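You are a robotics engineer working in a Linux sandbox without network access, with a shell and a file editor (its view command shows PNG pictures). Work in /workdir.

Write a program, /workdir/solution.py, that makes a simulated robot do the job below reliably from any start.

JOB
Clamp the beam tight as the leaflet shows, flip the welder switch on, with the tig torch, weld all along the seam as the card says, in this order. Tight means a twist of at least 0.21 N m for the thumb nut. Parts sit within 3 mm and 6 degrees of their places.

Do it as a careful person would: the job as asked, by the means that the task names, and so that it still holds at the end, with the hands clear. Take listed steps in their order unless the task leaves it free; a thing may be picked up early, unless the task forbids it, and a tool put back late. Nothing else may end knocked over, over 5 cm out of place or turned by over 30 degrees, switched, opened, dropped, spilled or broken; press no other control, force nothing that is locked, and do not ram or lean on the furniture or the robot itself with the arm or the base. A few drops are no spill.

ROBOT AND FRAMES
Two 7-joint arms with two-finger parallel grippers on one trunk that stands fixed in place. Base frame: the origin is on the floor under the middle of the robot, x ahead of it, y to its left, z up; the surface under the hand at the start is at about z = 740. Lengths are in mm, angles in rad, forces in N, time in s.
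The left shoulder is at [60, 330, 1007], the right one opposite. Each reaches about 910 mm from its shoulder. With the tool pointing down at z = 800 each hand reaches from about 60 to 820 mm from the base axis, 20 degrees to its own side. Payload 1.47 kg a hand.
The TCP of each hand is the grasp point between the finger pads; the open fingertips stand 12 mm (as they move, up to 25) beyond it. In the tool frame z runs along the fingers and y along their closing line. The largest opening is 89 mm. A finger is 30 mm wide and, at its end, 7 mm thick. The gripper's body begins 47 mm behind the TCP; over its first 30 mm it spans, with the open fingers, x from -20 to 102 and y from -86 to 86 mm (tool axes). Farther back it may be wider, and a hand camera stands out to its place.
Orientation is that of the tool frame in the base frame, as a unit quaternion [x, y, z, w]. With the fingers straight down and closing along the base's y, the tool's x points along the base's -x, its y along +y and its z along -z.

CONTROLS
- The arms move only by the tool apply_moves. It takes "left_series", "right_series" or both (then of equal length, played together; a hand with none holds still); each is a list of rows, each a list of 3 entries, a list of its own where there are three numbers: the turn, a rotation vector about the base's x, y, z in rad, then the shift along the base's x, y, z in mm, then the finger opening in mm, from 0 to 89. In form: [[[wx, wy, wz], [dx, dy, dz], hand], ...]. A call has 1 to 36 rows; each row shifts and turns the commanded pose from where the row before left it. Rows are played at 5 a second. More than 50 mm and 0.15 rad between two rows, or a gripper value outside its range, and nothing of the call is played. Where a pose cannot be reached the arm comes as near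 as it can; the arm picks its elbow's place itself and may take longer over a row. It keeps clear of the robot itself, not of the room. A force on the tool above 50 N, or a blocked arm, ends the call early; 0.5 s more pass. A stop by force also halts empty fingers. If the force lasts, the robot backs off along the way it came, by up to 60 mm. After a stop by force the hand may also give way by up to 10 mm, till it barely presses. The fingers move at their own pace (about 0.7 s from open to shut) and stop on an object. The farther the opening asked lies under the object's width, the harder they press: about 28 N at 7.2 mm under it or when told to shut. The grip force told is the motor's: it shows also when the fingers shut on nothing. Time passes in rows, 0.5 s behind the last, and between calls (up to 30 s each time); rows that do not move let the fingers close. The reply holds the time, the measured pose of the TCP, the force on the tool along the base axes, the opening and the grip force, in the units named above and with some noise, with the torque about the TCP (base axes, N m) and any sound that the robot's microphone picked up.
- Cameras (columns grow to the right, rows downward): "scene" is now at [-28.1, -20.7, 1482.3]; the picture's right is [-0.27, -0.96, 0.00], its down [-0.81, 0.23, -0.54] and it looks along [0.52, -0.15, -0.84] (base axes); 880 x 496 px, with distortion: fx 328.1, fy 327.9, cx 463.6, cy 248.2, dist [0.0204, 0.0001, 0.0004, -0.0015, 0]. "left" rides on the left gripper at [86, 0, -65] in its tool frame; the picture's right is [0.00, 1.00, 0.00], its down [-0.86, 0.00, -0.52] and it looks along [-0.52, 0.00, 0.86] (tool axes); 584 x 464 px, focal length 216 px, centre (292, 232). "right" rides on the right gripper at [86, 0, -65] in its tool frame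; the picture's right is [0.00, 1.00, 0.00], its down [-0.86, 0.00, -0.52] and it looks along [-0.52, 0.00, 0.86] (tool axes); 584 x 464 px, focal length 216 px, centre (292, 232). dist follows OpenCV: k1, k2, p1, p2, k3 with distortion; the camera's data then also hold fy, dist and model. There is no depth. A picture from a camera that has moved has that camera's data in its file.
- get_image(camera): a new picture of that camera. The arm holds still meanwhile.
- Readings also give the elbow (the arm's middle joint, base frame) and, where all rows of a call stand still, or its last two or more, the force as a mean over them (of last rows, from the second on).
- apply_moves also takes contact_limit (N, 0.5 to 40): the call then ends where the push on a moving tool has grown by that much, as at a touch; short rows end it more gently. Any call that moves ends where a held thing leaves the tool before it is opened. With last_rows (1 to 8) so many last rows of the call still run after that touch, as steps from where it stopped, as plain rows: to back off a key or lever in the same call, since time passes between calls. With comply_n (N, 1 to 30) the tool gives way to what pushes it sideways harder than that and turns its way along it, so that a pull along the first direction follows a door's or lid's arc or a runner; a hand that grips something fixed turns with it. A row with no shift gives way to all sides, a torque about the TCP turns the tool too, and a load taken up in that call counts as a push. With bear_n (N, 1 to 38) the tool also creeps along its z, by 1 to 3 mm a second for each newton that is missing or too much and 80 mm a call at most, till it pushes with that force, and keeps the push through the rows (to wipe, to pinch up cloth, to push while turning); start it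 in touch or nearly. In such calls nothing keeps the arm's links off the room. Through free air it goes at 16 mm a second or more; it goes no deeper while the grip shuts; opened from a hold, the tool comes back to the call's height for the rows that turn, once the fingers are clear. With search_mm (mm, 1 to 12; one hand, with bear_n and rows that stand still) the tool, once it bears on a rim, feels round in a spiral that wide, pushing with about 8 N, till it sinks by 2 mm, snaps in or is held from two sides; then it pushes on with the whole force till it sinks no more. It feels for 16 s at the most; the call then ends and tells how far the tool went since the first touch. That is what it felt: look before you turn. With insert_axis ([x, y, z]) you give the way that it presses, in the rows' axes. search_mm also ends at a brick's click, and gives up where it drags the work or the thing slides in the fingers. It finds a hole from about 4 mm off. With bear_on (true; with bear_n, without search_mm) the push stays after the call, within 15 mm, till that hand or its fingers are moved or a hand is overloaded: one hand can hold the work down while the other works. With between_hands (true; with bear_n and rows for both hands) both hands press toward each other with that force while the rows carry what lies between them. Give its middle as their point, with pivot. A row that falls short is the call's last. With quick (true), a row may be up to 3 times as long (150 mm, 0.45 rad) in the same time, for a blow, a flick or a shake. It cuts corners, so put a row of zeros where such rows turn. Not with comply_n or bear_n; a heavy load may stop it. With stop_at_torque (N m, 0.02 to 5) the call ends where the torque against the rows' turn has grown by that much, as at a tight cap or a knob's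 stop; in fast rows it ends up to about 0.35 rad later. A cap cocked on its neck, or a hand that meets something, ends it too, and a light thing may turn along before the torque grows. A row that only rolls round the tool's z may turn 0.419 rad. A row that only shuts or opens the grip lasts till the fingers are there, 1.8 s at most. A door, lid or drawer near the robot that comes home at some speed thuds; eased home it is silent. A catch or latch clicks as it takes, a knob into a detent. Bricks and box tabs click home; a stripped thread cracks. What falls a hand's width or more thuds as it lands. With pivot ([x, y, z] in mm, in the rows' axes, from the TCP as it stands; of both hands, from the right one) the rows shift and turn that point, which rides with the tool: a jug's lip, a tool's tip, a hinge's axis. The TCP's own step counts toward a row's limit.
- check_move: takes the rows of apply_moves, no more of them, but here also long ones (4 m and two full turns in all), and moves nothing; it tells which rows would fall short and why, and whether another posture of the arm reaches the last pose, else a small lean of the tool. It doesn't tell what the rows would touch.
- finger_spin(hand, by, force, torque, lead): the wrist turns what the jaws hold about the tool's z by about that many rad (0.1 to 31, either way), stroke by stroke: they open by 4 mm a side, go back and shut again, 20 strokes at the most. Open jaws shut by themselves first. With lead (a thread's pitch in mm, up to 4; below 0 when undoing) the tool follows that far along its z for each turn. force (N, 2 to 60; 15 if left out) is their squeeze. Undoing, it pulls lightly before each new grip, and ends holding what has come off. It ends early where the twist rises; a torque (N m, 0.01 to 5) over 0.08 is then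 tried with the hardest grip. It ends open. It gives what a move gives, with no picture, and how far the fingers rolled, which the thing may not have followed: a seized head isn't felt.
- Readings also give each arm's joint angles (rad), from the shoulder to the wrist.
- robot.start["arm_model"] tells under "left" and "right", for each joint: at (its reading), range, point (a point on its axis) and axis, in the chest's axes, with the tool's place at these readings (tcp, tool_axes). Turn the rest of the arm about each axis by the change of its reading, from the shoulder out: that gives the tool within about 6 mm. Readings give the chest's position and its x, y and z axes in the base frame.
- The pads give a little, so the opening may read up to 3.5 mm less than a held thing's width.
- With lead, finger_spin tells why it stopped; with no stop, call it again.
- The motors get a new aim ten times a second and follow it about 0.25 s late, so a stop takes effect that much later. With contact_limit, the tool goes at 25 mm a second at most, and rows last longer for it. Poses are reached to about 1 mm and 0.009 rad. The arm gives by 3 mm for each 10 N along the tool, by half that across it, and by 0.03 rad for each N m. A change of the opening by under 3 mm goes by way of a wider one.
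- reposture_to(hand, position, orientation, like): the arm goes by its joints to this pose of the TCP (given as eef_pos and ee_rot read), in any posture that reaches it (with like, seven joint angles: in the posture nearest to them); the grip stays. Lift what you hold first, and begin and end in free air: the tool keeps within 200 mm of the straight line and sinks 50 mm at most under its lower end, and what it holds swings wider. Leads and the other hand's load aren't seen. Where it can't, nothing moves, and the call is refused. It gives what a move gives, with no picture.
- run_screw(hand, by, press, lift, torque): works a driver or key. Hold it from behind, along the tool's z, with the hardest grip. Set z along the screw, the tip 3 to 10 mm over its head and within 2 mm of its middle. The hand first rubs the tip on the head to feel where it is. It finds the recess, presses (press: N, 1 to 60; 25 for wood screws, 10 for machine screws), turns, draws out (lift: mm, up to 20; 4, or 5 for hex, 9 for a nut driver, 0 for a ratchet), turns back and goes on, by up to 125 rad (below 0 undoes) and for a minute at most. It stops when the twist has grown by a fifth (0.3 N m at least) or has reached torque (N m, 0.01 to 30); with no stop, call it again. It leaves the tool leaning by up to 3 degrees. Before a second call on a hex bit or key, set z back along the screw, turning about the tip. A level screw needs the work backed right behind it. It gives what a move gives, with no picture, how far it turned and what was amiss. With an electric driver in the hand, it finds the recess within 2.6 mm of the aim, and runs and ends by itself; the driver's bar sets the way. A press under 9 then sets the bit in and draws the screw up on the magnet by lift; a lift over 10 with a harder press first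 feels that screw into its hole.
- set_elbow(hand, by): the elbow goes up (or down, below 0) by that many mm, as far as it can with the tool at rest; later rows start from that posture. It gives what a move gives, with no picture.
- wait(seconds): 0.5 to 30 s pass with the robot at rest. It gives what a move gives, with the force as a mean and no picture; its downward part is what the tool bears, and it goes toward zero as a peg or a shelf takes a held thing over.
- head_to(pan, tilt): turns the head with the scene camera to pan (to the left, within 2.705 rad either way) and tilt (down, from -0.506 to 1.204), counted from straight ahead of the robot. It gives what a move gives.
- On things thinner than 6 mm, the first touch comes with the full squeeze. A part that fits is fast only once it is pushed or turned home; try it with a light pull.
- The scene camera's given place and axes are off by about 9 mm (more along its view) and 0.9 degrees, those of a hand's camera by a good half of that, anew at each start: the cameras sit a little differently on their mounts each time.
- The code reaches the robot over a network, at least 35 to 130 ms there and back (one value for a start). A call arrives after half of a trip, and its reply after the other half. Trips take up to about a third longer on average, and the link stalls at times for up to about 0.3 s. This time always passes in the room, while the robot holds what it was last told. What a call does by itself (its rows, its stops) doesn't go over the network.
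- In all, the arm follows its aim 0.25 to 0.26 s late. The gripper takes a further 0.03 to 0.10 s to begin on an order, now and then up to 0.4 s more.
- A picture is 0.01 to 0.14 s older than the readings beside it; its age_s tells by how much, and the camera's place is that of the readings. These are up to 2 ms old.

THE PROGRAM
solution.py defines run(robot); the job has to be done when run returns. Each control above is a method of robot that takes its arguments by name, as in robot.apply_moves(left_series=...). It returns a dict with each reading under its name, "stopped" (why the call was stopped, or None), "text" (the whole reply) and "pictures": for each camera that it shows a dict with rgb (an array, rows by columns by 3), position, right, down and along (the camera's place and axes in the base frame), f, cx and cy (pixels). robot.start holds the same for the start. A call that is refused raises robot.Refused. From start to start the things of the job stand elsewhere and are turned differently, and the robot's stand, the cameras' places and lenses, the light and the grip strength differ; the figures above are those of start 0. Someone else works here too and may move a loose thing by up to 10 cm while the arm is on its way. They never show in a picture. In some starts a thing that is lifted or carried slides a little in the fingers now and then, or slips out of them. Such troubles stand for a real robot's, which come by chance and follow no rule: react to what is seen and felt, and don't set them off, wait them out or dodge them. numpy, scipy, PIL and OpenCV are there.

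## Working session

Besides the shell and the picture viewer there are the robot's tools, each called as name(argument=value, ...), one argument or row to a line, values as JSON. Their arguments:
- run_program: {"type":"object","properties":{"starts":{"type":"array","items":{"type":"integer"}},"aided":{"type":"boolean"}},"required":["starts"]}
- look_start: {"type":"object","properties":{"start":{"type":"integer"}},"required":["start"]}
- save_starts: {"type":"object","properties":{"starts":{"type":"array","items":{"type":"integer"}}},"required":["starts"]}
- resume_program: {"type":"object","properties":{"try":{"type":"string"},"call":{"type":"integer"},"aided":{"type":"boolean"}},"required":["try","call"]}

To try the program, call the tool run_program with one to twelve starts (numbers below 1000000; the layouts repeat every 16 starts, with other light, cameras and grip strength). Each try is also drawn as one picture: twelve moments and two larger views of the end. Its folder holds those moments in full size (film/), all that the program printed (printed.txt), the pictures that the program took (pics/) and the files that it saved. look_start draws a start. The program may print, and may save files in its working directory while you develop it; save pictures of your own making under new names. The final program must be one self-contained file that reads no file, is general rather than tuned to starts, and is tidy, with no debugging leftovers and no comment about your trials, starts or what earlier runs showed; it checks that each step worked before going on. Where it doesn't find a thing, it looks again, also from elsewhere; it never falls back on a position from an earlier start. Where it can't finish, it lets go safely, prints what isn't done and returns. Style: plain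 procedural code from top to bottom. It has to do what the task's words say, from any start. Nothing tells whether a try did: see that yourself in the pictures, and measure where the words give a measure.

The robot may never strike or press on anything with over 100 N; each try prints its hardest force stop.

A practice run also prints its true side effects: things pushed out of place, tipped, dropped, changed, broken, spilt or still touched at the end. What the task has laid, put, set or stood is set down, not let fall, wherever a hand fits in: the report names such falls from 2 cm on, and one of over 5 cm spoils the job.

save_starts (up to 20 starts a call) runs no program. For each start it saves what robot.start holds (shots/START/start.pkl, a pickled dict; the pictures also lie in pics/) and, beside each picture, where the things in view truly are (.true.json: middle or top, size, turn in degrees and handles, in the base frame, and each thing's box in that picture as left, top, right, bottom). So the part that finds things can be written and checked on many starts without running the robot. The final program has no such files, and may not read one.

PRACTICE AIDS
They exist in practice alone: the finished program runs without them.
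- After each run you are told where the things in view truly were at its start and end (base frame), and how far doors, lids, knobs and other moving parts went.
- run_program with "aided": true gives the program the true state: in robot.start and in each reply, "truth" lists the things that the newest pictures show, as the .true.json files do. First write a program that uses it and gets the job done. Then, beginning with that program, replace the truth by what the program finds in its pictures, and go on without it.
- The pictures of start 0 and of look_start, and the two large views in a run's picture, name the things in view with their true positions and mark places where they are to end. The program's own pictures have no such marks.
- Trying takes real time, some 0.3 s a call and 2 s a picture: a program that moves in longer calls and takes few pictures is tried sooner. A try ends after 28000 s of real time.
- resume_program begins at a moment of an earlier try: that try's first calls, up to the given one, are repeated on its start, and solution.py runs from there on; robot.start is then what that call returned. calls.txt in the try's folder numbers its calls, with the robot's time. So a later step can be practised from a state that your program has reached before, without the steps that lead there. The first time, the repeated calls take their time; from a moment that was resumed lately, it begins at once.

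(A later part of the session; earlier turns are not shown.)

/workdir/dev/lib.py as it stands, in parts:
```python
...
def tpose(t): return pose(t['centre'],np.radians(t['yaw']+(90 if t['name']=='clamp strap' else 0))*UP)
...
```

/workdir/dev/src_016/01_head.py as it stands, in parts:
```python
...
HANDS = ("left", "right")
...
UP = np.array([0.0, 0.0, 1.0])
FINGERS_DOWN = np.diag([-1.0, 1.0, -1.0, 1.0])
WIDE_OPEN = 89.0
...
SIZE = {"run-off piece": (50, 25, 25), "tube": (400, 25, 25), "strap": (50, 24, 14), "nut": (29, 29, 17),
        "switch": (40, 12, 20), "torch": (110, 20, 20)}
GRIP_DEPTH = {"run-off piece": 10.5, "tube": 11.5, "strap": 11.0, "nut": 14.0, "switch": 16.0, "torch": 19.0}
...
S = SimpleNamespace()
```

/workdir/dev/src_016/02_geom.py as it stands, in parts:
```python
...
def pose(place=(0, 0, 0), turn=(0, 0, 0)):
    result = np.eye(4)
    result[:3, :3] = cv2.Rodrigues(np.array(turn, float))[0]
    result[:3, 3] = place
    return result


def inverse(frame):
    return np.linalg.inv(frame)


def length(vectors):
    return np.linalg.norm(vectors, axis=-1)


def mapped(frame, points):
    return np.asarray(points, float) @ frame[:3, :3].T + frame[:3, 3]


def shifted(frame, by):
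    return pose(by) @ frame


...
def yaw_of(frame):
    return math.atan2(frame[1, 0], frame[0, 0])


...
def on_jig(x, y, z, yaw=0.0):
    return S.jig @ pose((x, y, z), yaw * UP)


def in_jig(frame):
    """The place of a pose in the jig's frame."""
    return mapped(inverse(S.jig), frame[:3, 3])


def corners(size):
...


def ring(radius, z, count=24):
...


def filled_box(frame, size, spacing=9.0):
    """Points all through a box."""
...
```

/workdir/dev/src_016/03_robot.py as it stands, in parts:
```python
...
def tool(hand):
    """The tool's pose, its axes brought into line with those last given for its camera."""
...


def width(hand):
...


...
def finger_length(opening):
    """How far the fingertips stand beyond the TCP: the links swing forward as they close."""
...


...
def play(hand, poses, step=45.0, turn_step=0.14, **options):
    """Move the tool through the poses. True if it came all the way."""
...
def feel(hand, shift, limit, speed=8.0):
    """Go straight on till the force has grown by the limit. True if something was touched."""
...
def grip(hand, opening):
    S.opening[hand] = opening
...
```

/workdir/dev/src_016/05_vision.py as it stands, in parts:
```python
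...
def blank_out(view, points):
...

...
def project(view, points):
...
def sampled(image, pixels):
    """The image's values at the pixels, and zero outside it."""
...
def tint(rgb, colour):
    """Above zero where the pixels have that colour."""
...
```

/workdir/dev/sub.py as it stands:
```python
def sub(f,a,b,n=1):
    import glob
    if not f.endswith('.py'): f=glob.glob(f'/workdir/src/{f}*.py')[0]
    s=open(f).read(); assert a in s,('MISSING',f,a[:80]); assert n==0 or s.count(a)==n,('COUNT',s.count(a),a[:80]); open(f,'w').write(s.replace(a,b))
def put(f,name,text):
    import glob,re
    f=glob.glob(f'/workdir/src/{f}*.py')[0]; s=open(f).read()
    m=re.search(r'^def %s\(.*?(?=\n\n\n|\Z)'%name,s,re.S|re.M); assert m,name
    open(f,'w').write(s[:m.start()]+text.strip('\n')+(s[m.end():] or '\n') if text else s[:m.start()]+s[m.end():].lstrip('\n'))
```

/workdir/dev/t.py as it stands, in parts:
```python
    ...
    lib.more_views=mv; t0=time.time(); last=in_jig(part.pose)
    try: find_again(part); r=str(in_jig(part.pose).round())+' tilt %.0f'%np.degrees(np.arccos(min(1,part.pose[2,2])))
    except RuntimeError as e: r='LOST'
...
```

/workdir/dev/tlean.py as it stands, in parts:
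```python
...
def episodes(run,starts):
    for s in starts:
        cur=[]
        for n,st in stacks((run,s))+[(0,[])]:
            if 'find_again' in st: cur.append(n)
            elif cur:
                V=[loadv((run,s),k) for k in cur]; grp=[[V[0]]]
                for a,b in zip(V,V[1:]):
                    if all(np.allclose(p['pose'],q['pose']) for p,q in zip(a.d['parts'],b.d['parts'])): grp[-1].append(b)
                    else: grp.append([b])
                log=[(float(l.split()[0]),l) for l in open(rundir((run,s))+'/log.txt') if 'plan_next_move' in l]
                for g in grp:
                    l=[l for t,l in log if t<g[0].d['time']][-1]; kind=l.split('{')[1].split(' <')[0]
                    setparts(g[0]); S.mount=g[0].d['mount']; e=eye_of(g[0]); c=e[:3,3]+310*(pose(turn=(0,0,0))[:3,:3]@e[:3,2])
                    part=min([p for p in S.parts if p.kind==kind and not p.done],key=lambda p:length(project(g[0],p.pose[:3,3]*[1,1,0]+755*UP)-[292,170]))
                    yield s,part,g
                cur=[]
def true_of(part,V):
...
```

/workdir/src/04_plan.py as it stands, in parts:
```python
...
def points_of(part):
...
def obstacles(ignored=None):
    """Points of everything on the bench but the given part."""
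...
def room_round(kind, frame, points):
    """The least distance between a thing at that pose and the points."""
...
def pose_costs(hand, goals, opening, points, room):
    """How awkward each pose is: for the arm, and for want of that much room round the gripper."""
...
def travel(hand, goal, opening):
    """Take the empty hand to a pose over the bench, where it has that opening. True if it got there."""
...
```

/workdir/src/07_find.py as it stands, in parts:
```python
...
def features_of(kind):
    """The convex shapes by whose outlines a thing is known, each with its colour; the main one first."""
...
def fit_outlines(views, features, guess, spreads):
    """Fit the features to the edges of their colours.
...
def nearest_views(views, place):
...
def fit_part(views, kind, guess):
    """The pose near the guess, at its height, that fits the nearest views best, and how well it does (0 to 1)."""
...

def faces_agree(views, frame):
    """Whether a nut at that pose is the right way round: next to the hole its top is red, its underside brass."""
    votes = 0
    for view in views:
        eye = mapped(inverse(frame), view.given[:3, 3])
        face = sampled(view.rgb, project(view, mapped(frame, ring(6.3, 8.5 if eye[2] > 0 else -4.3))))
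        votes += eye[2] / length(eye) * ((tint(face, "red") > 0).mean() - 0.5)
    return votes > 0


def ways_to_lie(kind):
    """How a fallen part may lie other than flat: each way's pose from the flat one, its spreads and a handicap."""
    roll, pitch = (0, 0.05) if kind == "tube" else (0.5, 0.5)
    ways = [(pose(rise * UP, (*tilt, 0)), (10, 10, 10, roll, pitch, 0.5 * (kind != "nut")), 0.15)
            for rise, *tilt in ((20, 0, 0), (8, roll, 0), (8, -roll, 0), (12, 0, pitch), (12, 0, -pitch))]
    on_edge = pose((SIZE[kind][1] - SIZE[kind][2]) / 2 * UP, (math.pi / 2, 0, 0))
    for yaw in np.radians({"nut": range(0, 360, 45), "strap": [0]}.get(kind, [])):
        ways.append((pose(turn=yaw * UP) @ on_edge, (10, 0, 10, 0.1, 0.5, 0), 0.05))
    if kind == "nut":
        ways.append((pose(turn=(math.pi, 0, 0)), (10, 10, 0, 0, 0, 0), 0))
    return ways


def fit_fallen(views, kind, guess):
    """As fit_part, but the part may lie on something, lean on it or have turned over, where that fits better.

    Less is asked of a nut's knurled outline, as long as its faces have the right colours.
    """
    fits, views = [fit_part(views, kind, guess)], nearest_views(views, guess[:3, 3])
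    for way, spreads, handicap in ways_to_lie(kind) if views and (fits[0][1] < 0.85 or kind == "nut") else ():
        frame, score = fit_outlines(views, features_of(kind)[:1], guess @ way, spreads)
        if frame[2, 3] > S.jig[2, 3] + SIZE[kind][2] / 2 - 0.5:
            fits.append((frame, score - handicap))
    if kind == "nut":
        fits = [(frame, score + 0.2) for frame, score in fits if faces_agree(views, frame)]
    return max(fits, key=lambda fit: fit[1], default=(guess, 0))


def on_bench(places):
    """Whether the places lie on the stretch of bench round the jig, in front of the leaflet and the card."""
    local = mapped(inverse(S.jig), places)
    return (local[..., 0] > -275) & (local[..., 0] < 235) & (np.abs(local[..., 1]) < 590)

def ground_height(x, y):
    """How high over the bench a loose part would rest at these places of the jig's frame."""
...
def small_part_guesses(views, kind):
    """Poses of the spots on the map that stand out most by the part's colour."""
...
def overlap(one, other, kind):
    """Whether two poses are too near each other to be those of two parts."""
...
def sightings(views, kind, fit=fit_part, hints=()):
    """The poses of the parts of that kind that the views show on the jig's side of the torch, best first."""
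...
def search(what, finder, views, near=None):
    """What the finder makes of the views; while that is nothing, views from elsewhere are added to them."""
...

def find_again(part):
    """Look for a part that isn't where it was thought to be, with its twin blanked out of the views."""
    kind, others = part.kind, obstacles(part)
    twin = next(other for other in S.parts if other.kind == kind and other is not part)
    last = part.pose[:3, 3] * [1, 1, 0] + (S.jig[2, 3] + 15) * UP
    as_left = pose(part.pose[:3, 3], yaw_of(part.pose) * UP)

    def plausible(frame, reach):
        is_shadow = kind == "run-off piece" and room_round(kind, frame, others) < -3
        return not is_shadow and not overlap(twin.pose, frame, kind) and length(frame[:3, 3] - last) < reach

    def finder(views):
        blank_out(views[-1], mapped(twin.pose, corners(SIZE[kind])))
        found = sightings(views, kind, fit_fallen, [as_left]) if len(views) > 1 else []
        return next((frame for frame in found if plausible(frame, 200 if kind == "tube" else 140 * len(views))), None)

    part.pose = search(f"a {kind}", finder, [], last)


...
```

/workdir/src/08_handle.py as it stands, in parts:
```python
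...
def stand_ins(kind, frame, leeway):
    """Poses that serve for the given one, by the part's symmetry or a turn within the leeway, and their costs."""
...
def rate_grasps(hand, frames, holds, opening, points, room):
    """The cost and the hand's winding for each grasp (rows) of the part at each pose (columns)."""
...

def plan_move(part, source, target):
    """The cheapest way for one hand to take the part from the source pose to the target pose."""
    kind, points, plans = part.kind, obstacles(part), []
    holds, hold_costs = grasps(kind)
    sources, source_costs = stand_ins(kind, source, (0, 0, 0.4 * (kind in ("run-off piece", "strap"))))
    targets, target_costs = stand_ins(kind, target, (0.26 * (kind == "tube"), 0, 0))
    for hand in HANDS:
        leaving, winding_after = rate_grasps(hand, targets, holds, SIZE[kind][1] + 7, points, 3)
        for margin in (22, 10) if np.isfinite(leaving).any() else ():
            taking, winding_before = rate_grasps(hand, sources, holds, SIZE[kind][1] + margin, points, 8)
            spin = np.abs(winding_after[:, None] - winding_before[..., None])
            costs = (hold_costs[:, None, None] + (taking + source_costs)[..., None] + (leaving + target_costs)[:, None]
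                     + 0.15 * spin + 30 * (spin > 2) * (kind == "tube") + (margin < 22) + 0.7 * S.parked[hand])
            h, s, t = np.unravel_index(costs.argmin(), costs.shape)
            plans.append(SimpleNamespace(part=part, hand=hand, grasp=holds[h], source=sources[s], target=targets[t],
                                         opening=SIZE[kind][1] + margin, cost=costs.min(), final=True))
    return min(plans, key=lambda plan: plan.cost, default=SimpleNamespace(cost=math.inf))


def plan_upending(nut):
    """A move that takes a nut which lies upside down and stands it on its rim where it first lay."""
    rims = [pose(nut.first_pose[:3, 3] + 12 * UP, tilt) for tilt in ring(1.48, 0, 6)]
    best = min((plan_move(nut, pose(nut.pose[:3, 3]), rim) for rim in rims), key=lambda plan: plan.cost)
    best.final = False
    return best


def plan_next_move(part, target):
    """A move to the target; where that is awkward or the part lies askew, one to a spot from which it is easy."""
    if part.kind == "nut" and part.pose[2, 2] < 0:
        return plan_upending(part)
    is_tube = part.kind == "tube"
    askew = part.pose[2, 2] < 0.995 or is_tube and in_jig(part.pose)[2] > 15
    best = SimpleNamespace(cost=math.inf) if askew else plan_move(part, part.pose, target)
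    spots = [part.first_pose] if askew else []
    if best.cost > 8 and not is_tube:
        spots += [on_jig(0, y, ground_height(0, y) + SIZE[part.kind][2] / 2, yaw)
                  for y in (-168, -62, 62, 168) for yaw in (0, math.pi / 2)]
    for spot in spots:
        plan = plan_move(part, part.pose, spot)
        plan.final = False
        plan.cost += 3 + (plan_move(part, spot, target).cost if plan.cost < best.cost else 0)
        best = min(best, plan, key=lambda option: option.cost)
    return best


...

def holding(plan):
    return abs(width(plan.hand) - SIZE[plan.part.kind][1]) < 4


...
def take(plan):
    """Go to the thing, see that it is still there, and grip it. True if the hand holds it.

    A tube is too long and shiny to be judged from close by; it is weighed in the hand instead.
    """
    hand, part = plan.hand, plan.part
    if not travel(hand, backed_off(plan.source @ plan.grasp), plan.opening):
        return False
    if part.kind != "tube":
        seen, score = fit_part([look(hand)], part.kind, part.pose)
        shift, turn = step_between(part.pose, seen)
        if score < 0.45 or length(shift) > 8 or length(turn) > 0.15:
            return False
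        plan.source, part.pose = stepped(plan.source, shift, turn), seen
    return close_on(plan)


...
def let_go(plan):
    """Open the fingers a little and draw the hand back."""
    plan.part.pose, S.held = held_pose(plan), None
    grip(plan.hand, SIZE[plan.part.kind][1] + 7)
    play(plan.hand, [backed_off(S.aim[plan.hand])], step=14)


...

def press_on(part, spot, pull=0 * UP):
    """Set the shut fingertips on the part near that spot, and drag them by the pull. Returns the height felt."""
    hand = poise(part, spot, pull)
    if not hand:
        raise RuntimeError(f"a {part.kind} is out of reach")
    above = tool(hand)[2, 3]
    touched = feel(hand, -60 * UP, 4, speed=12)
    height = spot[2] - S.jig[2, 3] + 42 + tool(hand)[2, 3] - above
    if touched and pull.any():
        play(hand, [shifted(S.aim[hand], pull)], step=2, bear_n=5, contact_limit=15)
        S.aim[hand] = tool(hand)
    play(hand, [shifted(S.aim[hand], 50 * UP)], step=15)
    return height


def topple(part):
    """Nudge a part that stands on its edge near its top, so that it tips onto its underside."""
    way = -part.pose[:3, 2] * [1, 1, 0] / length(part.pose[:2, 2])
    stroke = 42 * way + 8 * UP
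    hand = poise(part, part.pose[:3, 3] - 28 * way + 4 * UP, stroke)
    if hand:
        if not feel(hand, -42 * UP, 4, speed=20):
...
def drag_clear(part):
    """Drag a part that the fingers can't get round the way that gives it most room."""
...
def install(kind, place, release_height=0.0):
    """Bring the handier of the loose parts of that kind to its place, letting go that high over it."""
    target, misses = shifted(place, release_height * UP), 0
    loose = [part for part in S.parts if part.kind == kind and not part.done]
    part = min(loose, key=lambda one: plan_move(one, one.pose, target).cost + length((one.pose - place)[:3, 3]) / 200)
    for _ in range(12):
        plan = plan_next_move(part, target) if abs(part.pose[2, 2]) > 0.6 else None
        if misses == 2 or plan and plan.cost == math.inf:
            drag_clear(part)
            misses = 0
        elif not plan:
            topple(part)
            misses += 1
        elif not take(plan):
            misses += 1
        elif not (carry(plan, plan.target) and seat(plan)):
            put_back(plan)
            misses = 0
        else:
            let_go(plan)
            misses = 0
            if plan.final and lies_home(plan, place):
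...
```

View /workdir/v/a.png

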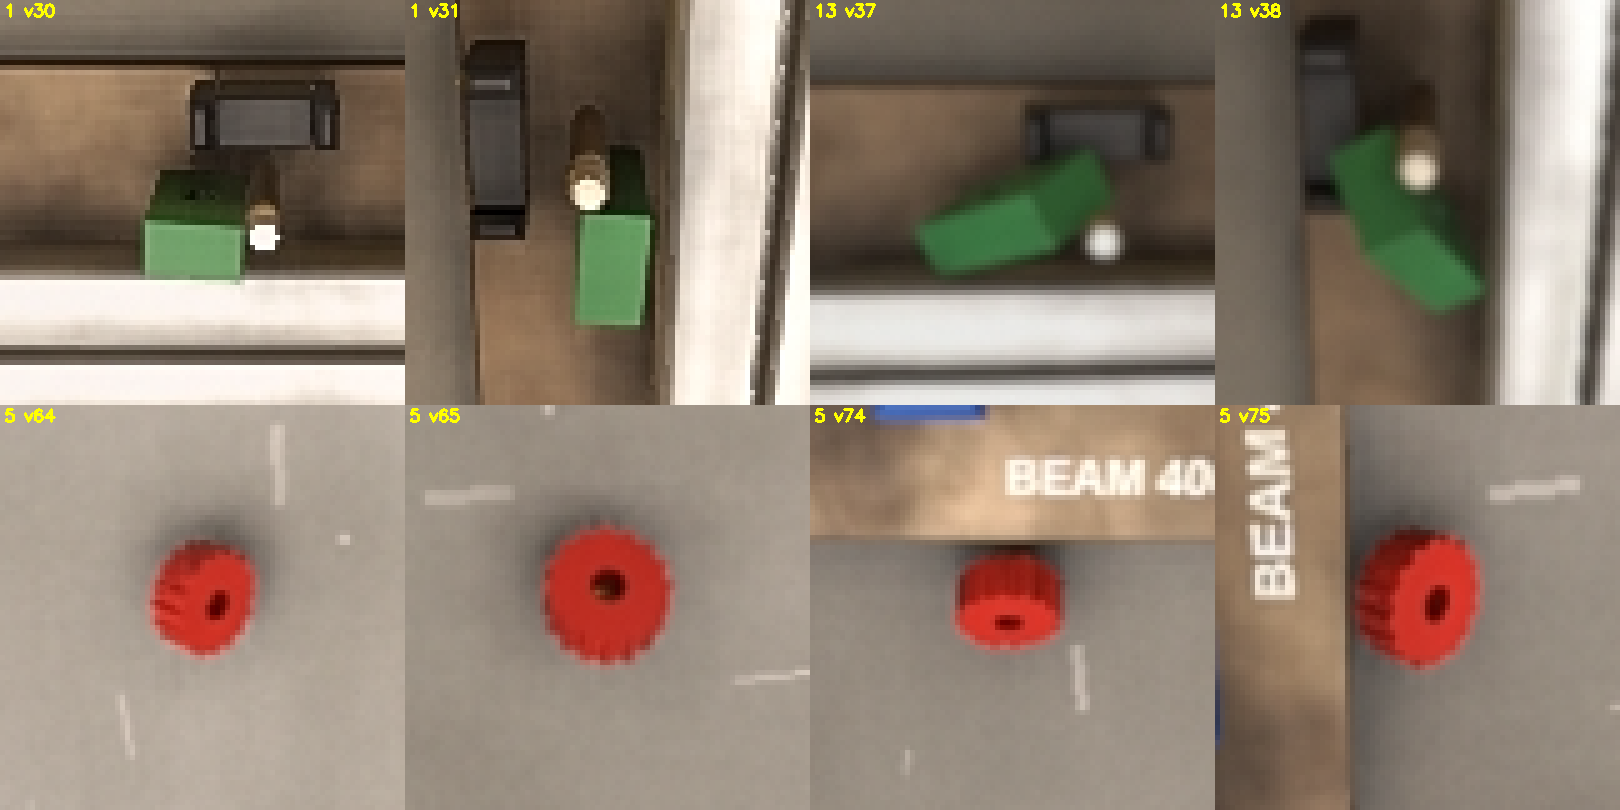

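```bash
cd /workdir/dev; python3 - <<'E'
from sub import *
put('08','topple','')
put('08','poise','')
put('08','press_on','''
def press_on(part, spot, pull=0 * UP):
    """Set the shut fingertips on the part near that spot, and drag them by the pull. Returns the height felt."""
    points, goals, costs = obstacles(part), [], []
    for heading, pitch in itertools.product(np.radians(range(0, 360, 30)), (0, -0.3, 0.3, -0.6, 0.6)):
        frame = pose(spot, (yaw_of(part.pose) + heading) * UP) @ pose(turn=(0, pitch, 0)) @ FINGERS_DOWN
        goals.append(frame @ pose((15 * np.sign(pitch), 0, -finger_length(2))))
        costs.append(4 * abs(pitch) + 0.5 * abs(math.cos(heading)))
    costs = np.array([pose_costs(hand, goals, 2, points, 6) + pose_costs(hand, pose(pull) @ goals, 2, points, 6)
                      + costs + 0.7 * S.parked[hand] for hand in HANDS])
    hand, goal = HANDS[costs.min(1).argmin()], goals[costs.min(0).argmin()]
    if costs.min() == math.inf or not travel(hand, shifted(goal, 42 * UP), 2):
        raise RuntimeError(f"a {part.kind} is out of reach")
    touched = feel(hand, -60 * UP, 4, speed=12)
    height = spot[2] - S.jig[2, 3] + tool(hand)[2, 3] - goal[2, 3]
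    if touched and pull.any():
        play(hand, [shifted(S.aim[hand], pull)], step=2, bear_n=5, contact_limit=15)
        S.aim[hand] = tool(hand)
    play(hand, [shifted(S.aim[hand], 50 * UP)], step=15)
    return height
''')
put('08','grasps','''
def grasps(kind, lie=UNTURNED):
    """Ways to hold a thing from above and across, as poses of the tool in its frame, and what each costs.

    The lie is a turn in the thing's frame that tells which way is above (z) and which across (y).
    """
    _, breadth, height = np.abs(SIZE[kind] @ lie[:3, :3])
    pad = filled_box(pose((finger_length(breadth) - 10) * UP), (30, 0, 20), 1.0)
    offsets = {"tube": (-23, 23), "strap": (0, -5, 5)}.get(kind, (0,))
    frames, costs = [], []
    for pitch, offset in itertools.product(np.radians(range(-50, 51, 10)), offsets):
        frame = pose(turn=(0, pitch, 0)) @ FINGERS_DOWN
        x, _, z = mapped(frame, pad).T
        top = z.min() + GRIP_DEPTH[kind]
        frames.append(lie @ shifted(frame, (offset - x[z <= top].mean(), 0, height / 2 - top)))
        costs.append(abs(pitch) + 3 * pitch ** 2 + abs(offset) / 30)
    return np.array(frames), np.array(costs)
''')
put('08','plan_move','''
def plan_move(part, source, target, lie=UNTURNED):
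    """The cheapest way for one hand to take the part from the source pose to the target pose."""
    kind, points, plans = part.kind, obstacles(part), []
    (holds, hold_costs), breadth = grasps(kind, lie), abs(SIZE[kind] @ lie[:3, 1])
    sources, source_costs = stand_ins(kind, source, (0, 0, 0.4 * (kind in ("run-off piece", "strap"))))
    targets, target_costs = stand_ins(kind, target, (0.26 * (kind == "tube"), 0, 0))
    for hand in HANDS:
        leaving, winding_after = rate_grasps(hand, targets, holds, breadth + 7, points, 3)
        for margin in (22, 10) if np.isfinite(leaving).any() else ():
            taking, winding_before = rate_grasps(hand, sources, holds, breadth + margin, points, 8)
            spin = np.abs(winding_after[:, None] - winding_before[..., None])
            costs = (hold_costs[:, None, None] + (taking + source_costs)[..., None] + (leaving + target_costs)[:, None]
                     + 0.15 * spin + 30 * (spin > 2) * (kind == "tube") + (margin < 22) + 0.7 * S.parked[hand])
            h, s, t = np.unravel_index(costs.argmin(), costs.shape)
            plans.append(SimpleNamespace(part=part, hand=hand, grasp=holds[h], source=sources[s], target=targets[t],
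                                         opening=breadth + margin, cost=costs.min(), final=True))
    return min(plans, key=lambda plan: plan.cost, default=SimpleNamespace(cost=math.inf))
''')
put('08','plan_upending','''
def plan_rescue(part):
    """A move that takes a fallen part as it lies and sets it down where it first lay, as level as can be.

    One move turns it by a quarter at most: a nut that lies upside down is first stood on its rim.
    """
    lies = [pose(turn=turn) for turn in Rotation.create_group("O").as_rotvec()]
    plans = [SimpleNamespace(cost=math.inf)]
    for lie in sorted(lies, key=lambda lie: -(part.pose @ lie)[2, 2])[:4]:
        if abs(SIZE[part.kind] @ lie[:3, 1]) > WIDE_OPEN:
            continue
        tilts = [0 * UP]
        if abs(lie[2, 2]) < 0.5:
            tilts = np.outer([1.57] if abs(SIZE[part.kind] @ lie[:3, 2]) < SIZE[part.kind][2] + 1 else [0.2, 0.75],
                             np.cross(lie[:3, 2], UP))
        elif lie[2, 2] < 0:
            tilts = np.outer([1.65, -1.65] if part.kind == "nut" else [math.pi], lie[:3, 1])
        for tilt, yaw in itertools.product(tilts, np.radians([0] if part.kind == "tube" else [0, 90, 180, 270])):
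            spot = part.first_pose @ pose(turn=yaw * UP) @ pose(turn=tilt)
            spot[2, 3] += 2 + S.jig[2, 3] - mapped(spot, corners(SIZE[part.kind]))[:, 2].min()
            plans.append(plan_move(part, part.pose, spot, lie))
    best = min(plans, key=lambda plan: plan.cost)
    best.final = False
    return best
''')
put('08','plan_next_move','''
def plan_next_move(part, target):
    """A move to the target; where that is awkward or the part lies askew, one to a spot from which it is easy."""
    is_tube = part.kind == "tube"
    if part.pose[2, 2] < 0.995 or is_tube and in_jig(part.pose)[2] > 15:
        return plan_rescue(part)
    best = plan_move(part, part.pose, target)
    for y, yaw in itertools.product((-168, -62, 62, 168), (0, math.pi / 2)) if best.cost > 8 and not is_tube else ():
        spot = on_jig(0, y, ground_height(0, y) + SIZE[part.kind][2] / 2, yaw)
        plan = plan_move(part, part.pose, spot)
        plan.final = False
        plan.cost += 3 + (plan_move(part, spot, target).cost if plan.cost < best.cost else 0)
        best = min(best, plan, key=lambda option: option.cost)
    return best if best.cost < math.inf else plan_rescue(part)
''')
sub('08','''def holding(plan):
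    return abs(width(plan.hand) - SIZE[plan.part.kind][1]) < 4''','''def breadth_held(plan):
    return abs(SIZE[plan.part.kind] @ plan.grasp[:3, 1])


def holding(plan):
    return abs(width(plan.hand) - breadth_held(plan)) < 4''')
sub('08','grip(plan.hand, SIZE[plan.part.kind][1] + 7)','grip(plan.hand, breadth_held(plan) + 7)')
sub('08','''    if part.kind != "tube":
        seen, score''','''    if part.kind != "tube" and part.pose[2, 2] > 0.9:
        seen, score''')
sub('08','''        plan = plan_next_move(part, target) if abs(part.pose[2, 2]) > 0.6 else None
        if misses == 2 or plan and plan.cost == math.inf:
            drag_clear(part)
            misses = 0
        elif not plan:
            topple(part)
            misses += 1
''','''        plan = plan_next_move(part, target)
        if plan.cost == math.inf or misses == 2:
            drag_clear(part)
            misses = 0
''')
sub('01','FINGERS_DOWN =','UNTURNED = np.eye(4)\nFINGERS_DOWN =')
put('07','ways_to_lie','''
def ways_to_lie(kind):
    """How a fallen part may lie other than flat: each way's pose from the flat one, its spreads and a handicap."""
    roll, pitch = (0, 0.05) if kind == "tube" else (0.5, 0.5)
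    ways = [(pose(rise * UP, (*tilt, 0)), (10, 10, 10, roll, pitch, 0.5 * (kind != "nut")), 0.15)
            for rise, *tilt in ((20, 0, 0), (8, roll, 0), (8, -roll, 0), (12, 0, pitch), (12, 0, -pitch))]
    if kind == "strap":
        ways.append((pose(5 * UP, (math.pi / 2, 0, 0)), (10, 0, 10, 0, 0.5, 0), 0.05))
        ways.append((pose(18 * UP, (0, math.pi / 2, 0)), (3, 10, 10, 0.5, 0.3, 0.3), 0.1))
    if kind == "nut":
        ways.append((pose(turn=(math.pi, 0, 0)), (10, 10, 0, 0, 0, 0), 0))
        for swing in (pose(turn=yaw * UP) for yaw in np.radians(range(0, 360, 45))):
            ways.append((swing @ pose(6 * UP, (math.pi / 2, 0, 0)), (10, 0, 10, 0.1, 0.5, 0), 0.05))
    return ways
''')
E
cat > t2.py <<'E'
import lib
from tlean import *
for run,starts in ((22,[0,1,2,3,4,5,6,7,9,10,11,13]),(21,[3,6,7,10,11]),(15,[0,1,2,4,6,9,10,11])):
  seen=set()
  for s,part,V in episodes(run,starts):
    t=true_of(part,V)
    if part.kind!='nut' or not t or tuple(np.round(t['centre'])) in seen: continue
    seen.add(tuple(np.round(t['centre'])))
    T=tpose(t); kind='nut'; views=V[:2]
    G=[g for g in small_part_guesses(views,kind) if length((g-T)[:2,3])<30]
    if not G: continue
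    f,sc=fit_fallen(views,kind,G[0])
    if f[2,2]<0.5: continue
    vs=nearest_views(views,f[:3,3]); f0,s0=fit_part(views,kind,G[0])
    F,SC=fit_outlines(vs,features_of(kind),f,(5,5,3,.5,.5,0))
    print(run,s,V[0].n,in_jig(T).round(1),'flat %.2f'%s0,'tilt %.0f'%np.degrees(np.arccos(f[2,2])),'free %.2f tilt %.0f'%(SC,np.degrees(np.arccos(F[2,2]))),(F-T)[:3,3].round(1))
E
python3 t2.py & python3 t.py '[(22,[0,1,2,3,4,5,6,7,9,10,11,13])]' strap > /tmp/a.txt; wait; cat /tmp/a.txt
```

```text
22 3 59 [-196.1  275.1    8. ] flat 0.83 tilt 0 free 0.92 tilt 10 [0.  1.1 1.5]
22 3 67 [-100.1  430.1    8. ] flat 0.80 tilt 0 free 0.89 tilt 8 [-0.7  0.4  1.5]
22 4 46 [  0.2 121.   45. ] flat 0.93 tilt 0 free 0.93 tilt 1 [-0.5 -0.6  0.8]
22 4 54 [-79.7 400.    8. ] flat 0.81 tilt 29 free 0.90 tilt 3 [-0.5 -0.1  2.2]
22 4 58 [-94.7 421.    8. ] flat 0.80 tilt 30 free 0.93 tilt 11 [-1.1  0.4  3.4]
22 4 62 [-92.7 404.    8. ] flat 0.83 tilt 0 free 0.95 tilt 6 [-0.9  0.8  1.7]
22 5 56 [ 82.2 416.8   8. ] flat 0.81 tilt 0 free 0.95 tilt 10 [-0.7  1.1  1.4]
22 5 64 [ 98.3 492.8  12. ] flat 0.97 tilt 0 free 0.97 tilt 1 [ 0.1 -1.2 -1.5]
22 5 70 [-81.9  99.9  13. ] flat 0.52 tilt 54 free 0.85 tilt 55 [ 0.5 -0.1  0.3]
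22 5 74 [-86.9  99.9  12. ] flat 0.78 tilt 0 free 0.80 tilt 7 [-1.2  0.6 -3.4]
22 5 82 [-83.9  99.9  12. ] flat 0.82 tilt 0 free 0.95 tilt 32 [ 0.4 -0.  -1. ]
22 5 90 [-82.9  99.9  11. ] flat 0.86 tilt 0 free 0.95 tilt 23 [-0.9  0.4 -1.3]
22 6 45 [-22.9 423.8   8. ] flat 0.76 tilt 17 free 0.92 tilt 13 [-0.7  0.5  2.2]
22 6 51 [-65.1 101.8  20. ] flat 0.92 tilt 0 free 0.90 tilt 3 [0.4 0.  1.4]
22 7 44 [101.  281.7   8. ] flat 0.94 tilt 0 free 0.92 tilt 1 [-0.3  0.5  0.1]
22 7 49 [ 30.  452.7   8. ] flat 0.94 tilt 0 free 0.96 tilt 1 [-0.5  0.2  1.1]
22 9 71 [ 38.  342.9   8. ] flat 0.77 tilt 28 free 0.93 tilt 17 [-1.   0.5  3.2]
22 9 75 [ 39.  304.9   8. ] flat 0.79 tilt 5 free 0.97 tilt 10 [-0.4 -0.   3.4]
22 9 79 [ 27.  303.9   8. ] flat 0.79 tilt 32 free 0.99 tilt 13 [-0.8  0.1  4.1]
22 9 84 [  3.  286.9   8. ] flat 0.79 tilt 9 free 0.99 tilt 12 [-1.6  0.9  3.3]
22 9 96 [ 13.  418.9   8. ] flat 0.74 tilt 33 free 0.95 tilt 15 [-0.7  0.6  3.2]
22 10 44 [190.1  29.2   8. ] flat 0.85 tilt 0 free 0.88 tilt 3 [-0.2 -0.1  1. ]
22 10 49 [ 17.  200.2  45. ] flat 0.93 tilt 0 free 0.93 tilt 2 [-0.1 -0.3  0.6]
22 11 60 [ 44.  147.6  20. ] flat 0.84 tilt 0 free 0.85 tilt 3 [-0.   0.9  1.2]
22 11 68 [ 63.  169.6  20. ] flat 0.84 tilt 0 free 0.88 tilt 6 [-0.3  0.5  1.5]
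22 11 73 [-70.  202.7  20. ] flat 0.58 tilt 3 free 0.95 tilt 2 [-0.1  1.1  0.9]
21 3 60 [-50.9  56.2  20. ] flat 0.80 tilt 0 free 0.87 tilt 6 [-0.7 -0.2  2. ]
21 10 41 [118.   40.1   8. ] flat 0.94 tilt 0 free 0.99 tilt 5 [-0.1  0.5  0.4]
21 11 55 [232.9 -85.5  14. ] flat 0.05 tilt 20 free 0.71 tilt 24 [-0.3  0.3  1.3]
15 1 42 [111.2 118.9   8. ] flat 0.92 tilt 0 free 0.96 tilt 2 [-0.1  0.1  0.8]
15 1 45 [100.2 186.9   8. ] flat 0.89 tilt 0 free 0.87 tilt 7 [-0.6  0.3  0.9]
22 0 35 strap last [46. 48. 80.] true [ 56. 153.  19.] -> [ 56. 153.  25.] tilt 24 err 6 2 0.5s
22 0 38 strap last [ 58. 155.  24.] true [ 51. 160.  19.] -> [ 51. 160.  24.] tilt 0 err 5 2 0.3s
22 0 43 strap last [-44.  -2.  83.] true [-91.  41.  19.] -> [-94.  43.  12.] tilt 90 err 8 2 0.4s
22 0 45 strap last [-94.  43.  12.] true [-107.   68.   12.] -> [-108.   68.   12.] tilt 90 err 1 2 0.4s
22 0 47 strap last [-108.   69.   12.] true [-121.   99.   12.] -> [-121.   99.   12.] tilt 90 err 1 2 0.9s
22 0 49 strap last [-121.   99.   12.] true [-144.  109.   12.] -> [-144.  109.   12.] tilt 90 err 0 2 0.5s
22 0 51 strap last [-144.  109.   12.] true [-159.  141.   12.] -> [-159.  141.   12.] tilt 90 err 1 2 0.4s
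22 0 53 strap last [-159.  141.   12.] true [-172.  176.   12.] -> [-173.  176.   12.] tilt 90 err 0 2 0.4s
22 0 55 strap last [-173.  176.   12.] true [-202.  178.   12.] -> [-202.  178.   12.] tilt 90 err 1 2 0.5s
22 0 57 strap last [-202.  178.   12.] true [-217.  211.   12.] -> [-217.  211.   12.] tilt 90 err 1 2 0.4s
22 0 59 strap last [-217.  211.   12.] true [-232.  245.   12.] -> [-232.  245.   12.] tilt 90 err 0 2 0.4s
22 0 61 strap last [-232.  245.   12.] true [-247.  220.   12.] -> [-248.  220.   12.] tilt 90 err 1 2 0.4s
22 0 63 strap last [-248.  220.   12.] true [-289.  199. -687.] -> LOST err 701 5 0.7s
22 1 30 strap last [43.  1. 84.] true [37. 17. 37.] -> LOST err 50 5 2.3s
22 2 34 strap last [19. 83. 55.] true [-17. 219.  44.] -> [-18. 220.  42.] tilt 5 err 2 2 0.4s
22 2 39 strap last [-111.  178.   45.] true [-159.  285.    7.] -> [-160.  286.   11.] tilt 15 err 4 2 0.4s
22 2 42 strap last [-157.  283.   11.] true [-152.  289.    7.] -> [-151.  289.   11.] tilt 0 err 4 2 0.4s
22 2 45 strap last [-95. 137.  44.] true [-118.  279.   12.] -> [-118.  279.   12.] tilt 90 err 1 2 0.4s
22 2 47 strap last [-118.  279.   12.] true [-97. 309.  12.] -> [-97. 309.  12.] tilt 90 err 0 2 0.4s
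22 2 49 strap last [-97. 309.  12.] true [-119.  280.   12.] -> [-119.  281.   12.] tilt 90 err 1 2 0.4s
22 2 51 strap last [-119.  281.   12.] true [-149.  261.   12.] -> [-149.  262.   12.] tilt 90 err 1 2 0.4s
22 2 53 strap last [-149.  262.   12.] true [-170.  232.   12.] -> [-170.  233.   12.] tilt 90 err 1 2 0.4s
22 2 55 strap last [-170.  233.   12.] true [-191.  203.   12.] -> [-191.  204.   12.] tilt 90 err 1 2 0.4s
22 2 57 strap last [-191.  204.   12.] true [-223.  193.   12.] -> [-224.  195.   12.] tilt 90 err 2 2 0.5s
22 2 59 strap last [-224.  195.   12.] true [-201.  223.   12.] -> [-201.  223.   12.] tilt 90 err 0 2 0.4s
22 2 61 strap last [-201.  223.   12.] true [-179.  252.   12.] -> [-179.  252.   12.] tilt 90 err 0 2 0.5s
22 2 63 strap last [-179.  252.   12.] true [-206.  234.   12.] -> [-206.  235.   14.] tilt 93 err 2 2 0.4s
22 4 41 strap last [-43.  -0.  83.] true [-53.  75.  19.] -> [-54.  75.  19.] tilt 2 err 1 2 0.4s
22 5 44 strap last [-42.   0.  84.] true [-94. 141.  13.] -> [-94. 141.  14.] tilt 16 err 1 2 0.4s
22 6 35 strap last [-42.  -1.  83.] true [-42.   1.  44.] -> [-42.   1.  44.] tilt 1 err 1 2 1.0s
22 7 33 strap last [43.  0. 83.] true [87. 62. 15.] -> [87. 62. 15.] tilt 15 err 1 2 0.6s
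22 9 56 strap last [-58. 305.  13.] true [-59. 301.   7.] -> [-59. 301.  13.] tilt 0 err 6 2 0.7s
22 13 37 strap last [41. -1. 82.] true [43. 22. 39.] -> LOST err 49 5 2.3s
```

```bash
cd /workdir/dev; python3 - <<'E'
from sub import *
put('07','faces_agree','''
def nut_likeness(views, frame):
    """What its faces add to the score of a nut's knurled outline: round a dark hole it is red above, brass below."""
    votes, contrast = 0, 0
    for view in views:
        eye = mapped(inverse(frame), view.given[:3, 3])
        face, hole = (sampled(view.rgb, project(view, mapped(frame, ring(radius, 8.5 if eye[2] > 0 else -4.3))))
                      for radius in (6.3, 2.5))
        votes += eye[2] / length(eye) * ((tint(face, "red") > 0).mean() - 0.5)
        contrast += max(0, 1 - hole[:, 0].mean() / (face[:, 0].mean() + 1)) / len(views)
    return 0.5 * contrast if votes > 0 else -1
''')
put('07','ways_to_lie','''
def ways_to_lie(kind, propped):
    """How a fallen part may lie other than flat: each way's pose from the flat one, its spreads and a handicap."""
    ways, (roll, pitch) = [], (0, 0.05) if kind == "tube" else (0.5, 0.5)
    for rise, *tilt in ((20, 0, 0), (8, roll, 0), (8, -roll, 0), (12, 0, pitch), (12, 0, -pitch)) if propped else ():
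        ways.append((pose(rise * UP, (*tilt, 0)), (10, 10, 10, roll, pitch, 0.5 * (kind != "nut")), 0.15))
    if kind == "strap":
        ways.append((pose(5 * UP, (math.pi / 2, 0, 0)), (10, 0, 10, 0, 0.5, 0), 0.05))
        ways.append((pose(18 * UP, (0, math.pi / 2, 0)), (3, 10, 10, 0.5, 0.3, 0.3), 0.05))
    if kind == "nut":
        ways.append((pose(turn=(math.pi, 0, 0)), (10, 10, 0, 0, 0, 0), 0))
        for swing in (pose(turn=yaw * UP) for yaw in np.radians(range(0, 360, 30))):
            ways.append((swing @ pose(3.3 * UP, (0.56, 0, 0)), (10, 10, 3, 0, 0.1, 0), 0.05))
            ways.append((swing @ pose(6 * UP, (math.pi / 2, 0, 0)), (10, 0, 10, 0.1, 0.5, 0), 0))
    return ways
''')
put('07','fit_fallen','''
def fit_fallen(views, kind, guess):
    """As fit_part, but the part may have turned over, or lie on or against something near, where that fits better."""
    others = np.concatenate([*S.fixtures.values(), *(points_of(part) for part in S.parts if part.done or part.kind != kind)])
    ground = S.jig[2, 3] + ground_height(*in_jig(guess)[:2])
    propped = room_round(kind, guess, others[others[:, 2] > ground + 3]) < 15
    if not propped:
        guess = shifted(guess, (ground + SIZE[kind][2] / 2 - guess[2, 3]) * UP)
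    fits, views = [fit_part(views, kind, guess)], nearest_views(views, guess[:3, 3])
    for way, spreads, handicap in ways_to_lie(kind, propped) if views and (fits[0][1] < 0.85 or kind == "nut") else ():
        frame, score = fit_outlines(views, features_of(kind)[:1], guess @ way, spreads)
        if frame[2, 3] > S.jig[2, 3] + SIZE[kind][2] / 2 - 0.5:
            fits.append((frame, score - handicap))
    if kind == "nut":
        fits = [(frame, score + nut_likeness(views, frame)) for frame, score in fits]
    if kind == "run-off piece":
        fits = [(frame, score * (room_round(kind, frame, others) > -3)) for frame, score in fits]
    return max(fits, key=lambda fit: fit[1])
''')
put('07','find_again','''
def find_again(part):
    """Look for a part that isn't where it was thought to be, with its twin blanked out of the views."""
    twin = next(other for other in S.parts if other.kind == part.kind and other is not part)
    last = part.pose[:3, 3] * [1, 1, 0] + (S.jig[2, 3] + 15) * UP
    as_left = pose(part.pose[:3, 3], yaw_of(part.pose) * UP)

    def finder(views):
        blank_out(views[-1], mapped(twin.pose, corners(SIZE[part.kind])))
        found = sightings(views, part.kind, fit_fallen, [as_left]) if len(views) > 1 else []
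        reach = 200 if part.kind == "tube" else 140 * len(views)
        return next((frame for frame in found
                     if length(frame[:3, 3] - last) < reach and not overlap(twin.pose, frame, part.kind)), None)

    part.pose = search(f"a {part.kind}", finder, [], last)
''')
E
cat > t2.py <<'E'
import lib
from tlean import *
for s0,n0 in ((1,30),(13,37)):
  for s,part,V in episodes(22,[s0]):
    if V[0].n!=n0: continue
    t=true_of(part,V); T=tpose(t); kind='strap'; views=V[:2]
    G=[g for g in small_part_guesses(views,kind) if length((g-T)[:2,3])<40]
    print(s,n0,in_jig(T).round(),[in_jig(g).round() for g in G[::4]])
    for g in G+[pose(T[:3,3]-18*UP,y*UP) for y in (0,.8,1.6,2.4)]:
        f,sc=fit_fallen(views,kind,g); print('   %.2f'%sc,in_jig(f).round(),f[2,:3])
E
python3 t2.py & python3 t.py '[(22,[0,1,2,3,4,5,6,7,9,10,11,13]),(21,[3,6,7,10,11]),(15,[0,1,2,4,6,9,10,11])]' nut > /tmp/a.txt; wait; cat /tmp/a.txt
```

```text
1 30 [37. 17. 37.] [array([33., 30., 19.])]
   0.53 [33. 21. 37.] [-0.97  0.18 -0.19]
   0.25 [35. 31. 38.] [-1.   -0.03 -0.07]
   0.28 [32. 25. 37.] [-0.99  0.02  0.11]
   0.31 [37. 28. 37.] [-0.99 -0.09  0.05]
   0.54 [35. 17. 37.] [-1.   -0.   -0.08]
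   0.45 [36. 17. 38.] [-1.   -0.01 -0.04]
   0.27 [36.  5. 49.] [ 0.11  0.99 -0.02]
   0.56 [37. 19. 37.] [-0.99 -0.1   0.02]
13 37 [43. 22. 39.] [array([42., 30., 19.])]
   0.28 [38. 31. 36.] [-0.99  0.07 -0.15]
   0.36 [47. 23. 33.] [-0.96 -0.22  0.17]
   0.24 [40. 20. 24.] [-0.  1.  0.]
   0.23 [42. 22. 36.] [-0.49  0.16  0.85]
   0.31 [42. 21. 41.] [0.69 0.66 0.29]
   0.35 [47. 21. 37.] [-0.97 -0.16  0.17]
   0.27 [46. 20. 38.] [-0.97 -0.17  0.16]
   0.28 [40. 21. 37.] [-0.48 -0.    0.88]
22 3 54 nut last [-17.  61.  63.] true [-204.  212.    8.] -> [-204.  212.    8.] tilt 180 err 1 2 0.6s
22 3 57 nut last [-194.  248.   20.] true [-196.  251.   14.] -> [-196.  251.   14.] tilt 90 err 1 2 0.6s
22 3 64 nut last [-71. 203.  46.] true [-90. 356.   8.] -> [-89. 356.   8.] tilt 180 err 1 2 0.9s
22 4 51 nut last [-55. 111.  54.] true [-158.  249.    8.] -> [-158.  249.    8.] tilt 180 err 1 2 0.5s
22 5 50 nut last [ 55. 113.  54.] true [ 95. 284.   8.] -> [ 95. 284.   8.] tilt 180 err 1 2 0.7s
22 5 53 nut last [ 85. 384.  55.] true [ 88. 325.   8.] -> [ 88. 325.   8.] tilt 180 err 1 2 0.7s
22 5 61 nut last [-42.   1.  86.] true [-175.   53.    8.] -> [-175.   54.    8.] tilt 180 err 1 2 0.5s
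22 5 64 nut last [100. 486.  26.] true [ 98. 493.  12.] -> [ 99. 493.  12.] tilt 32 err 1 2 0.7s
22 5 68 nut last [-37.  -1.  71.] true [-23.  -1.  65.] -> [-23.   2.  52.] tilt 92 err 14 2 0.6s
22 5 70 nut last [-23.   2.  52.] true [-82. 100.  13.] -> [-84. 100.  14.] tilt 92 err 3 2 0.6s
22 5 74 nut last [-81. 100.  13.] true [-87. 100.  12.] -> [-86. 100.  10.] tilt 32 err 2 2 0.6s
22 5 82 nut last [-88. 101.   8.] true [-84. 100.  12.] -> [-83. 100.  12.] tilt 32 err 0 2 0.6s
22 5 90 nut last [-85. 100.   8.] true [-83. 100.  11.] -> [-84. 100.  11.] tilt 32 err 1 2 0.6s
22 6 40 nut last [42.  1. 84.] true [158. 159.   8.] -> [157. 159.   8.] tilt 180 err 1 2 0.5s
22 6 43 nut last [-21. 397.  20.] true [-22. 399.  14.] -> [-22. 399.  14.] tilt 89 err 1 2 0.5s
22 9 66 nut last [41. 57. 79.] true [156. 194.   8.] -> [156. 193.   8.] tilt 180 err 1 2 0.5s
22 9 69 nut last [ 35. 315.  20.] true [ 38. 318.  14.] -> [ 38. 317.  14.] tilt 88 err 1 2 0.5s
22 9 84 nut last [ 27. 303.  15.] true [  3. 287.   8.] -> [  1. 288.  14.] tilt 32 err 6 2 0.5s
22 9 90 nut last [-41.   1.  83.] true [-2. 10. 45.] -> [-2. 10. 46.] tilt 180 err 1 2 0.6s
22 9 96 nut last [ 16. 396.  20.] true [ 13. 419.   8.] -> [ 12. 420.  13.] tilt 32 err 5 2 0.5s
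22 11 73 nut last [-52.  83.  59.] true [-70. 203.  20.] -> [-70. 204.  20.] tilt 4 err 2 2 0.5s
21 3 40 nut last [43.  1. 83.] true [-34.  86.  26.] -> [-33.  86.  26.] tilt 86 err 1 2 0.9s
21 3 48 nut last [-34.  87.  26.] true [-48.  83.  26.] -> [-48.  84.  26.] tilt 86 err 1 2 0.9s
21 3 65 nut last [-76. 232.  47.] true [-99. 306.   8.] -> [-99. 306.   8.] tilt 180 err 1 2 1.0s
21 3 69 nut last [-39.  -1.  58.] true [-42.  -1.  60.] -> [-42.  -1.  58.] tilt 180 err 2 2 0.6s
21 3 73 nut last [-41.   0.  58.] true [-43.   0.  60.] -> [-43.   1.  58.] tilt 180 err 2 2 0.6s
21 3 88 nut last [-100.  406.   45.] true [-52. 375.   8.] -> [-52. 375.   8.] tilt 180 err 1 2 1.0s
21 3 92 nut last [-39.  -0.  58.] true [-42.   0.  59.] -> [-42.   0.  58.] tilt 180 err 1 2 0.6s
21 3 101 nut last [-67. 177.  46.] true [-88. 312.   8.] -> [-88. 312.   8.] tilt 180 err 1 2 0.9s
21 6 50 nut last [ 19. 142.  56.] true [  6. 282.  14.] -> [  6. 282.  14.] tilt 86 err 1 2 0.5s
21 7 48 nut last [42. -0. 85.] true [41. 57. 20.] -> [41. 58. 20.] tilt 180 err 1 2 0.6s
21 7 61 nut last [44.  0. 60.] true [42. -0. 59.] -> [41.  0. 60.] tilt 180 err 1 2 0.6s
21 7 85 nut last [45.  0. 60.] true [42.  1. 59.] -> [41.  1. 60.] tilt 180 err 1 2 0.6s
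21 7 94 nut last [43. -0. 59.] true [41. -0. 59.] -> [41. -0. 59.] tilt 180 err 1 2 0.6s
21 10 46 nut last [-43.   1.  84.] true [-28.  34.  26.] -> [-28.  33.  26.] tilt 90 err 1 2 0.6s
21 11 55 nut last [41. -1. 85.] true [233. -86.  14.] -> [232. -85.  14.] tilt 84 err 1 2 0.5s
15 1 50 nut last [-41.  -0.  84.] true [-415.   -6. -732.] -> LOST err 898 5 1.9s
```

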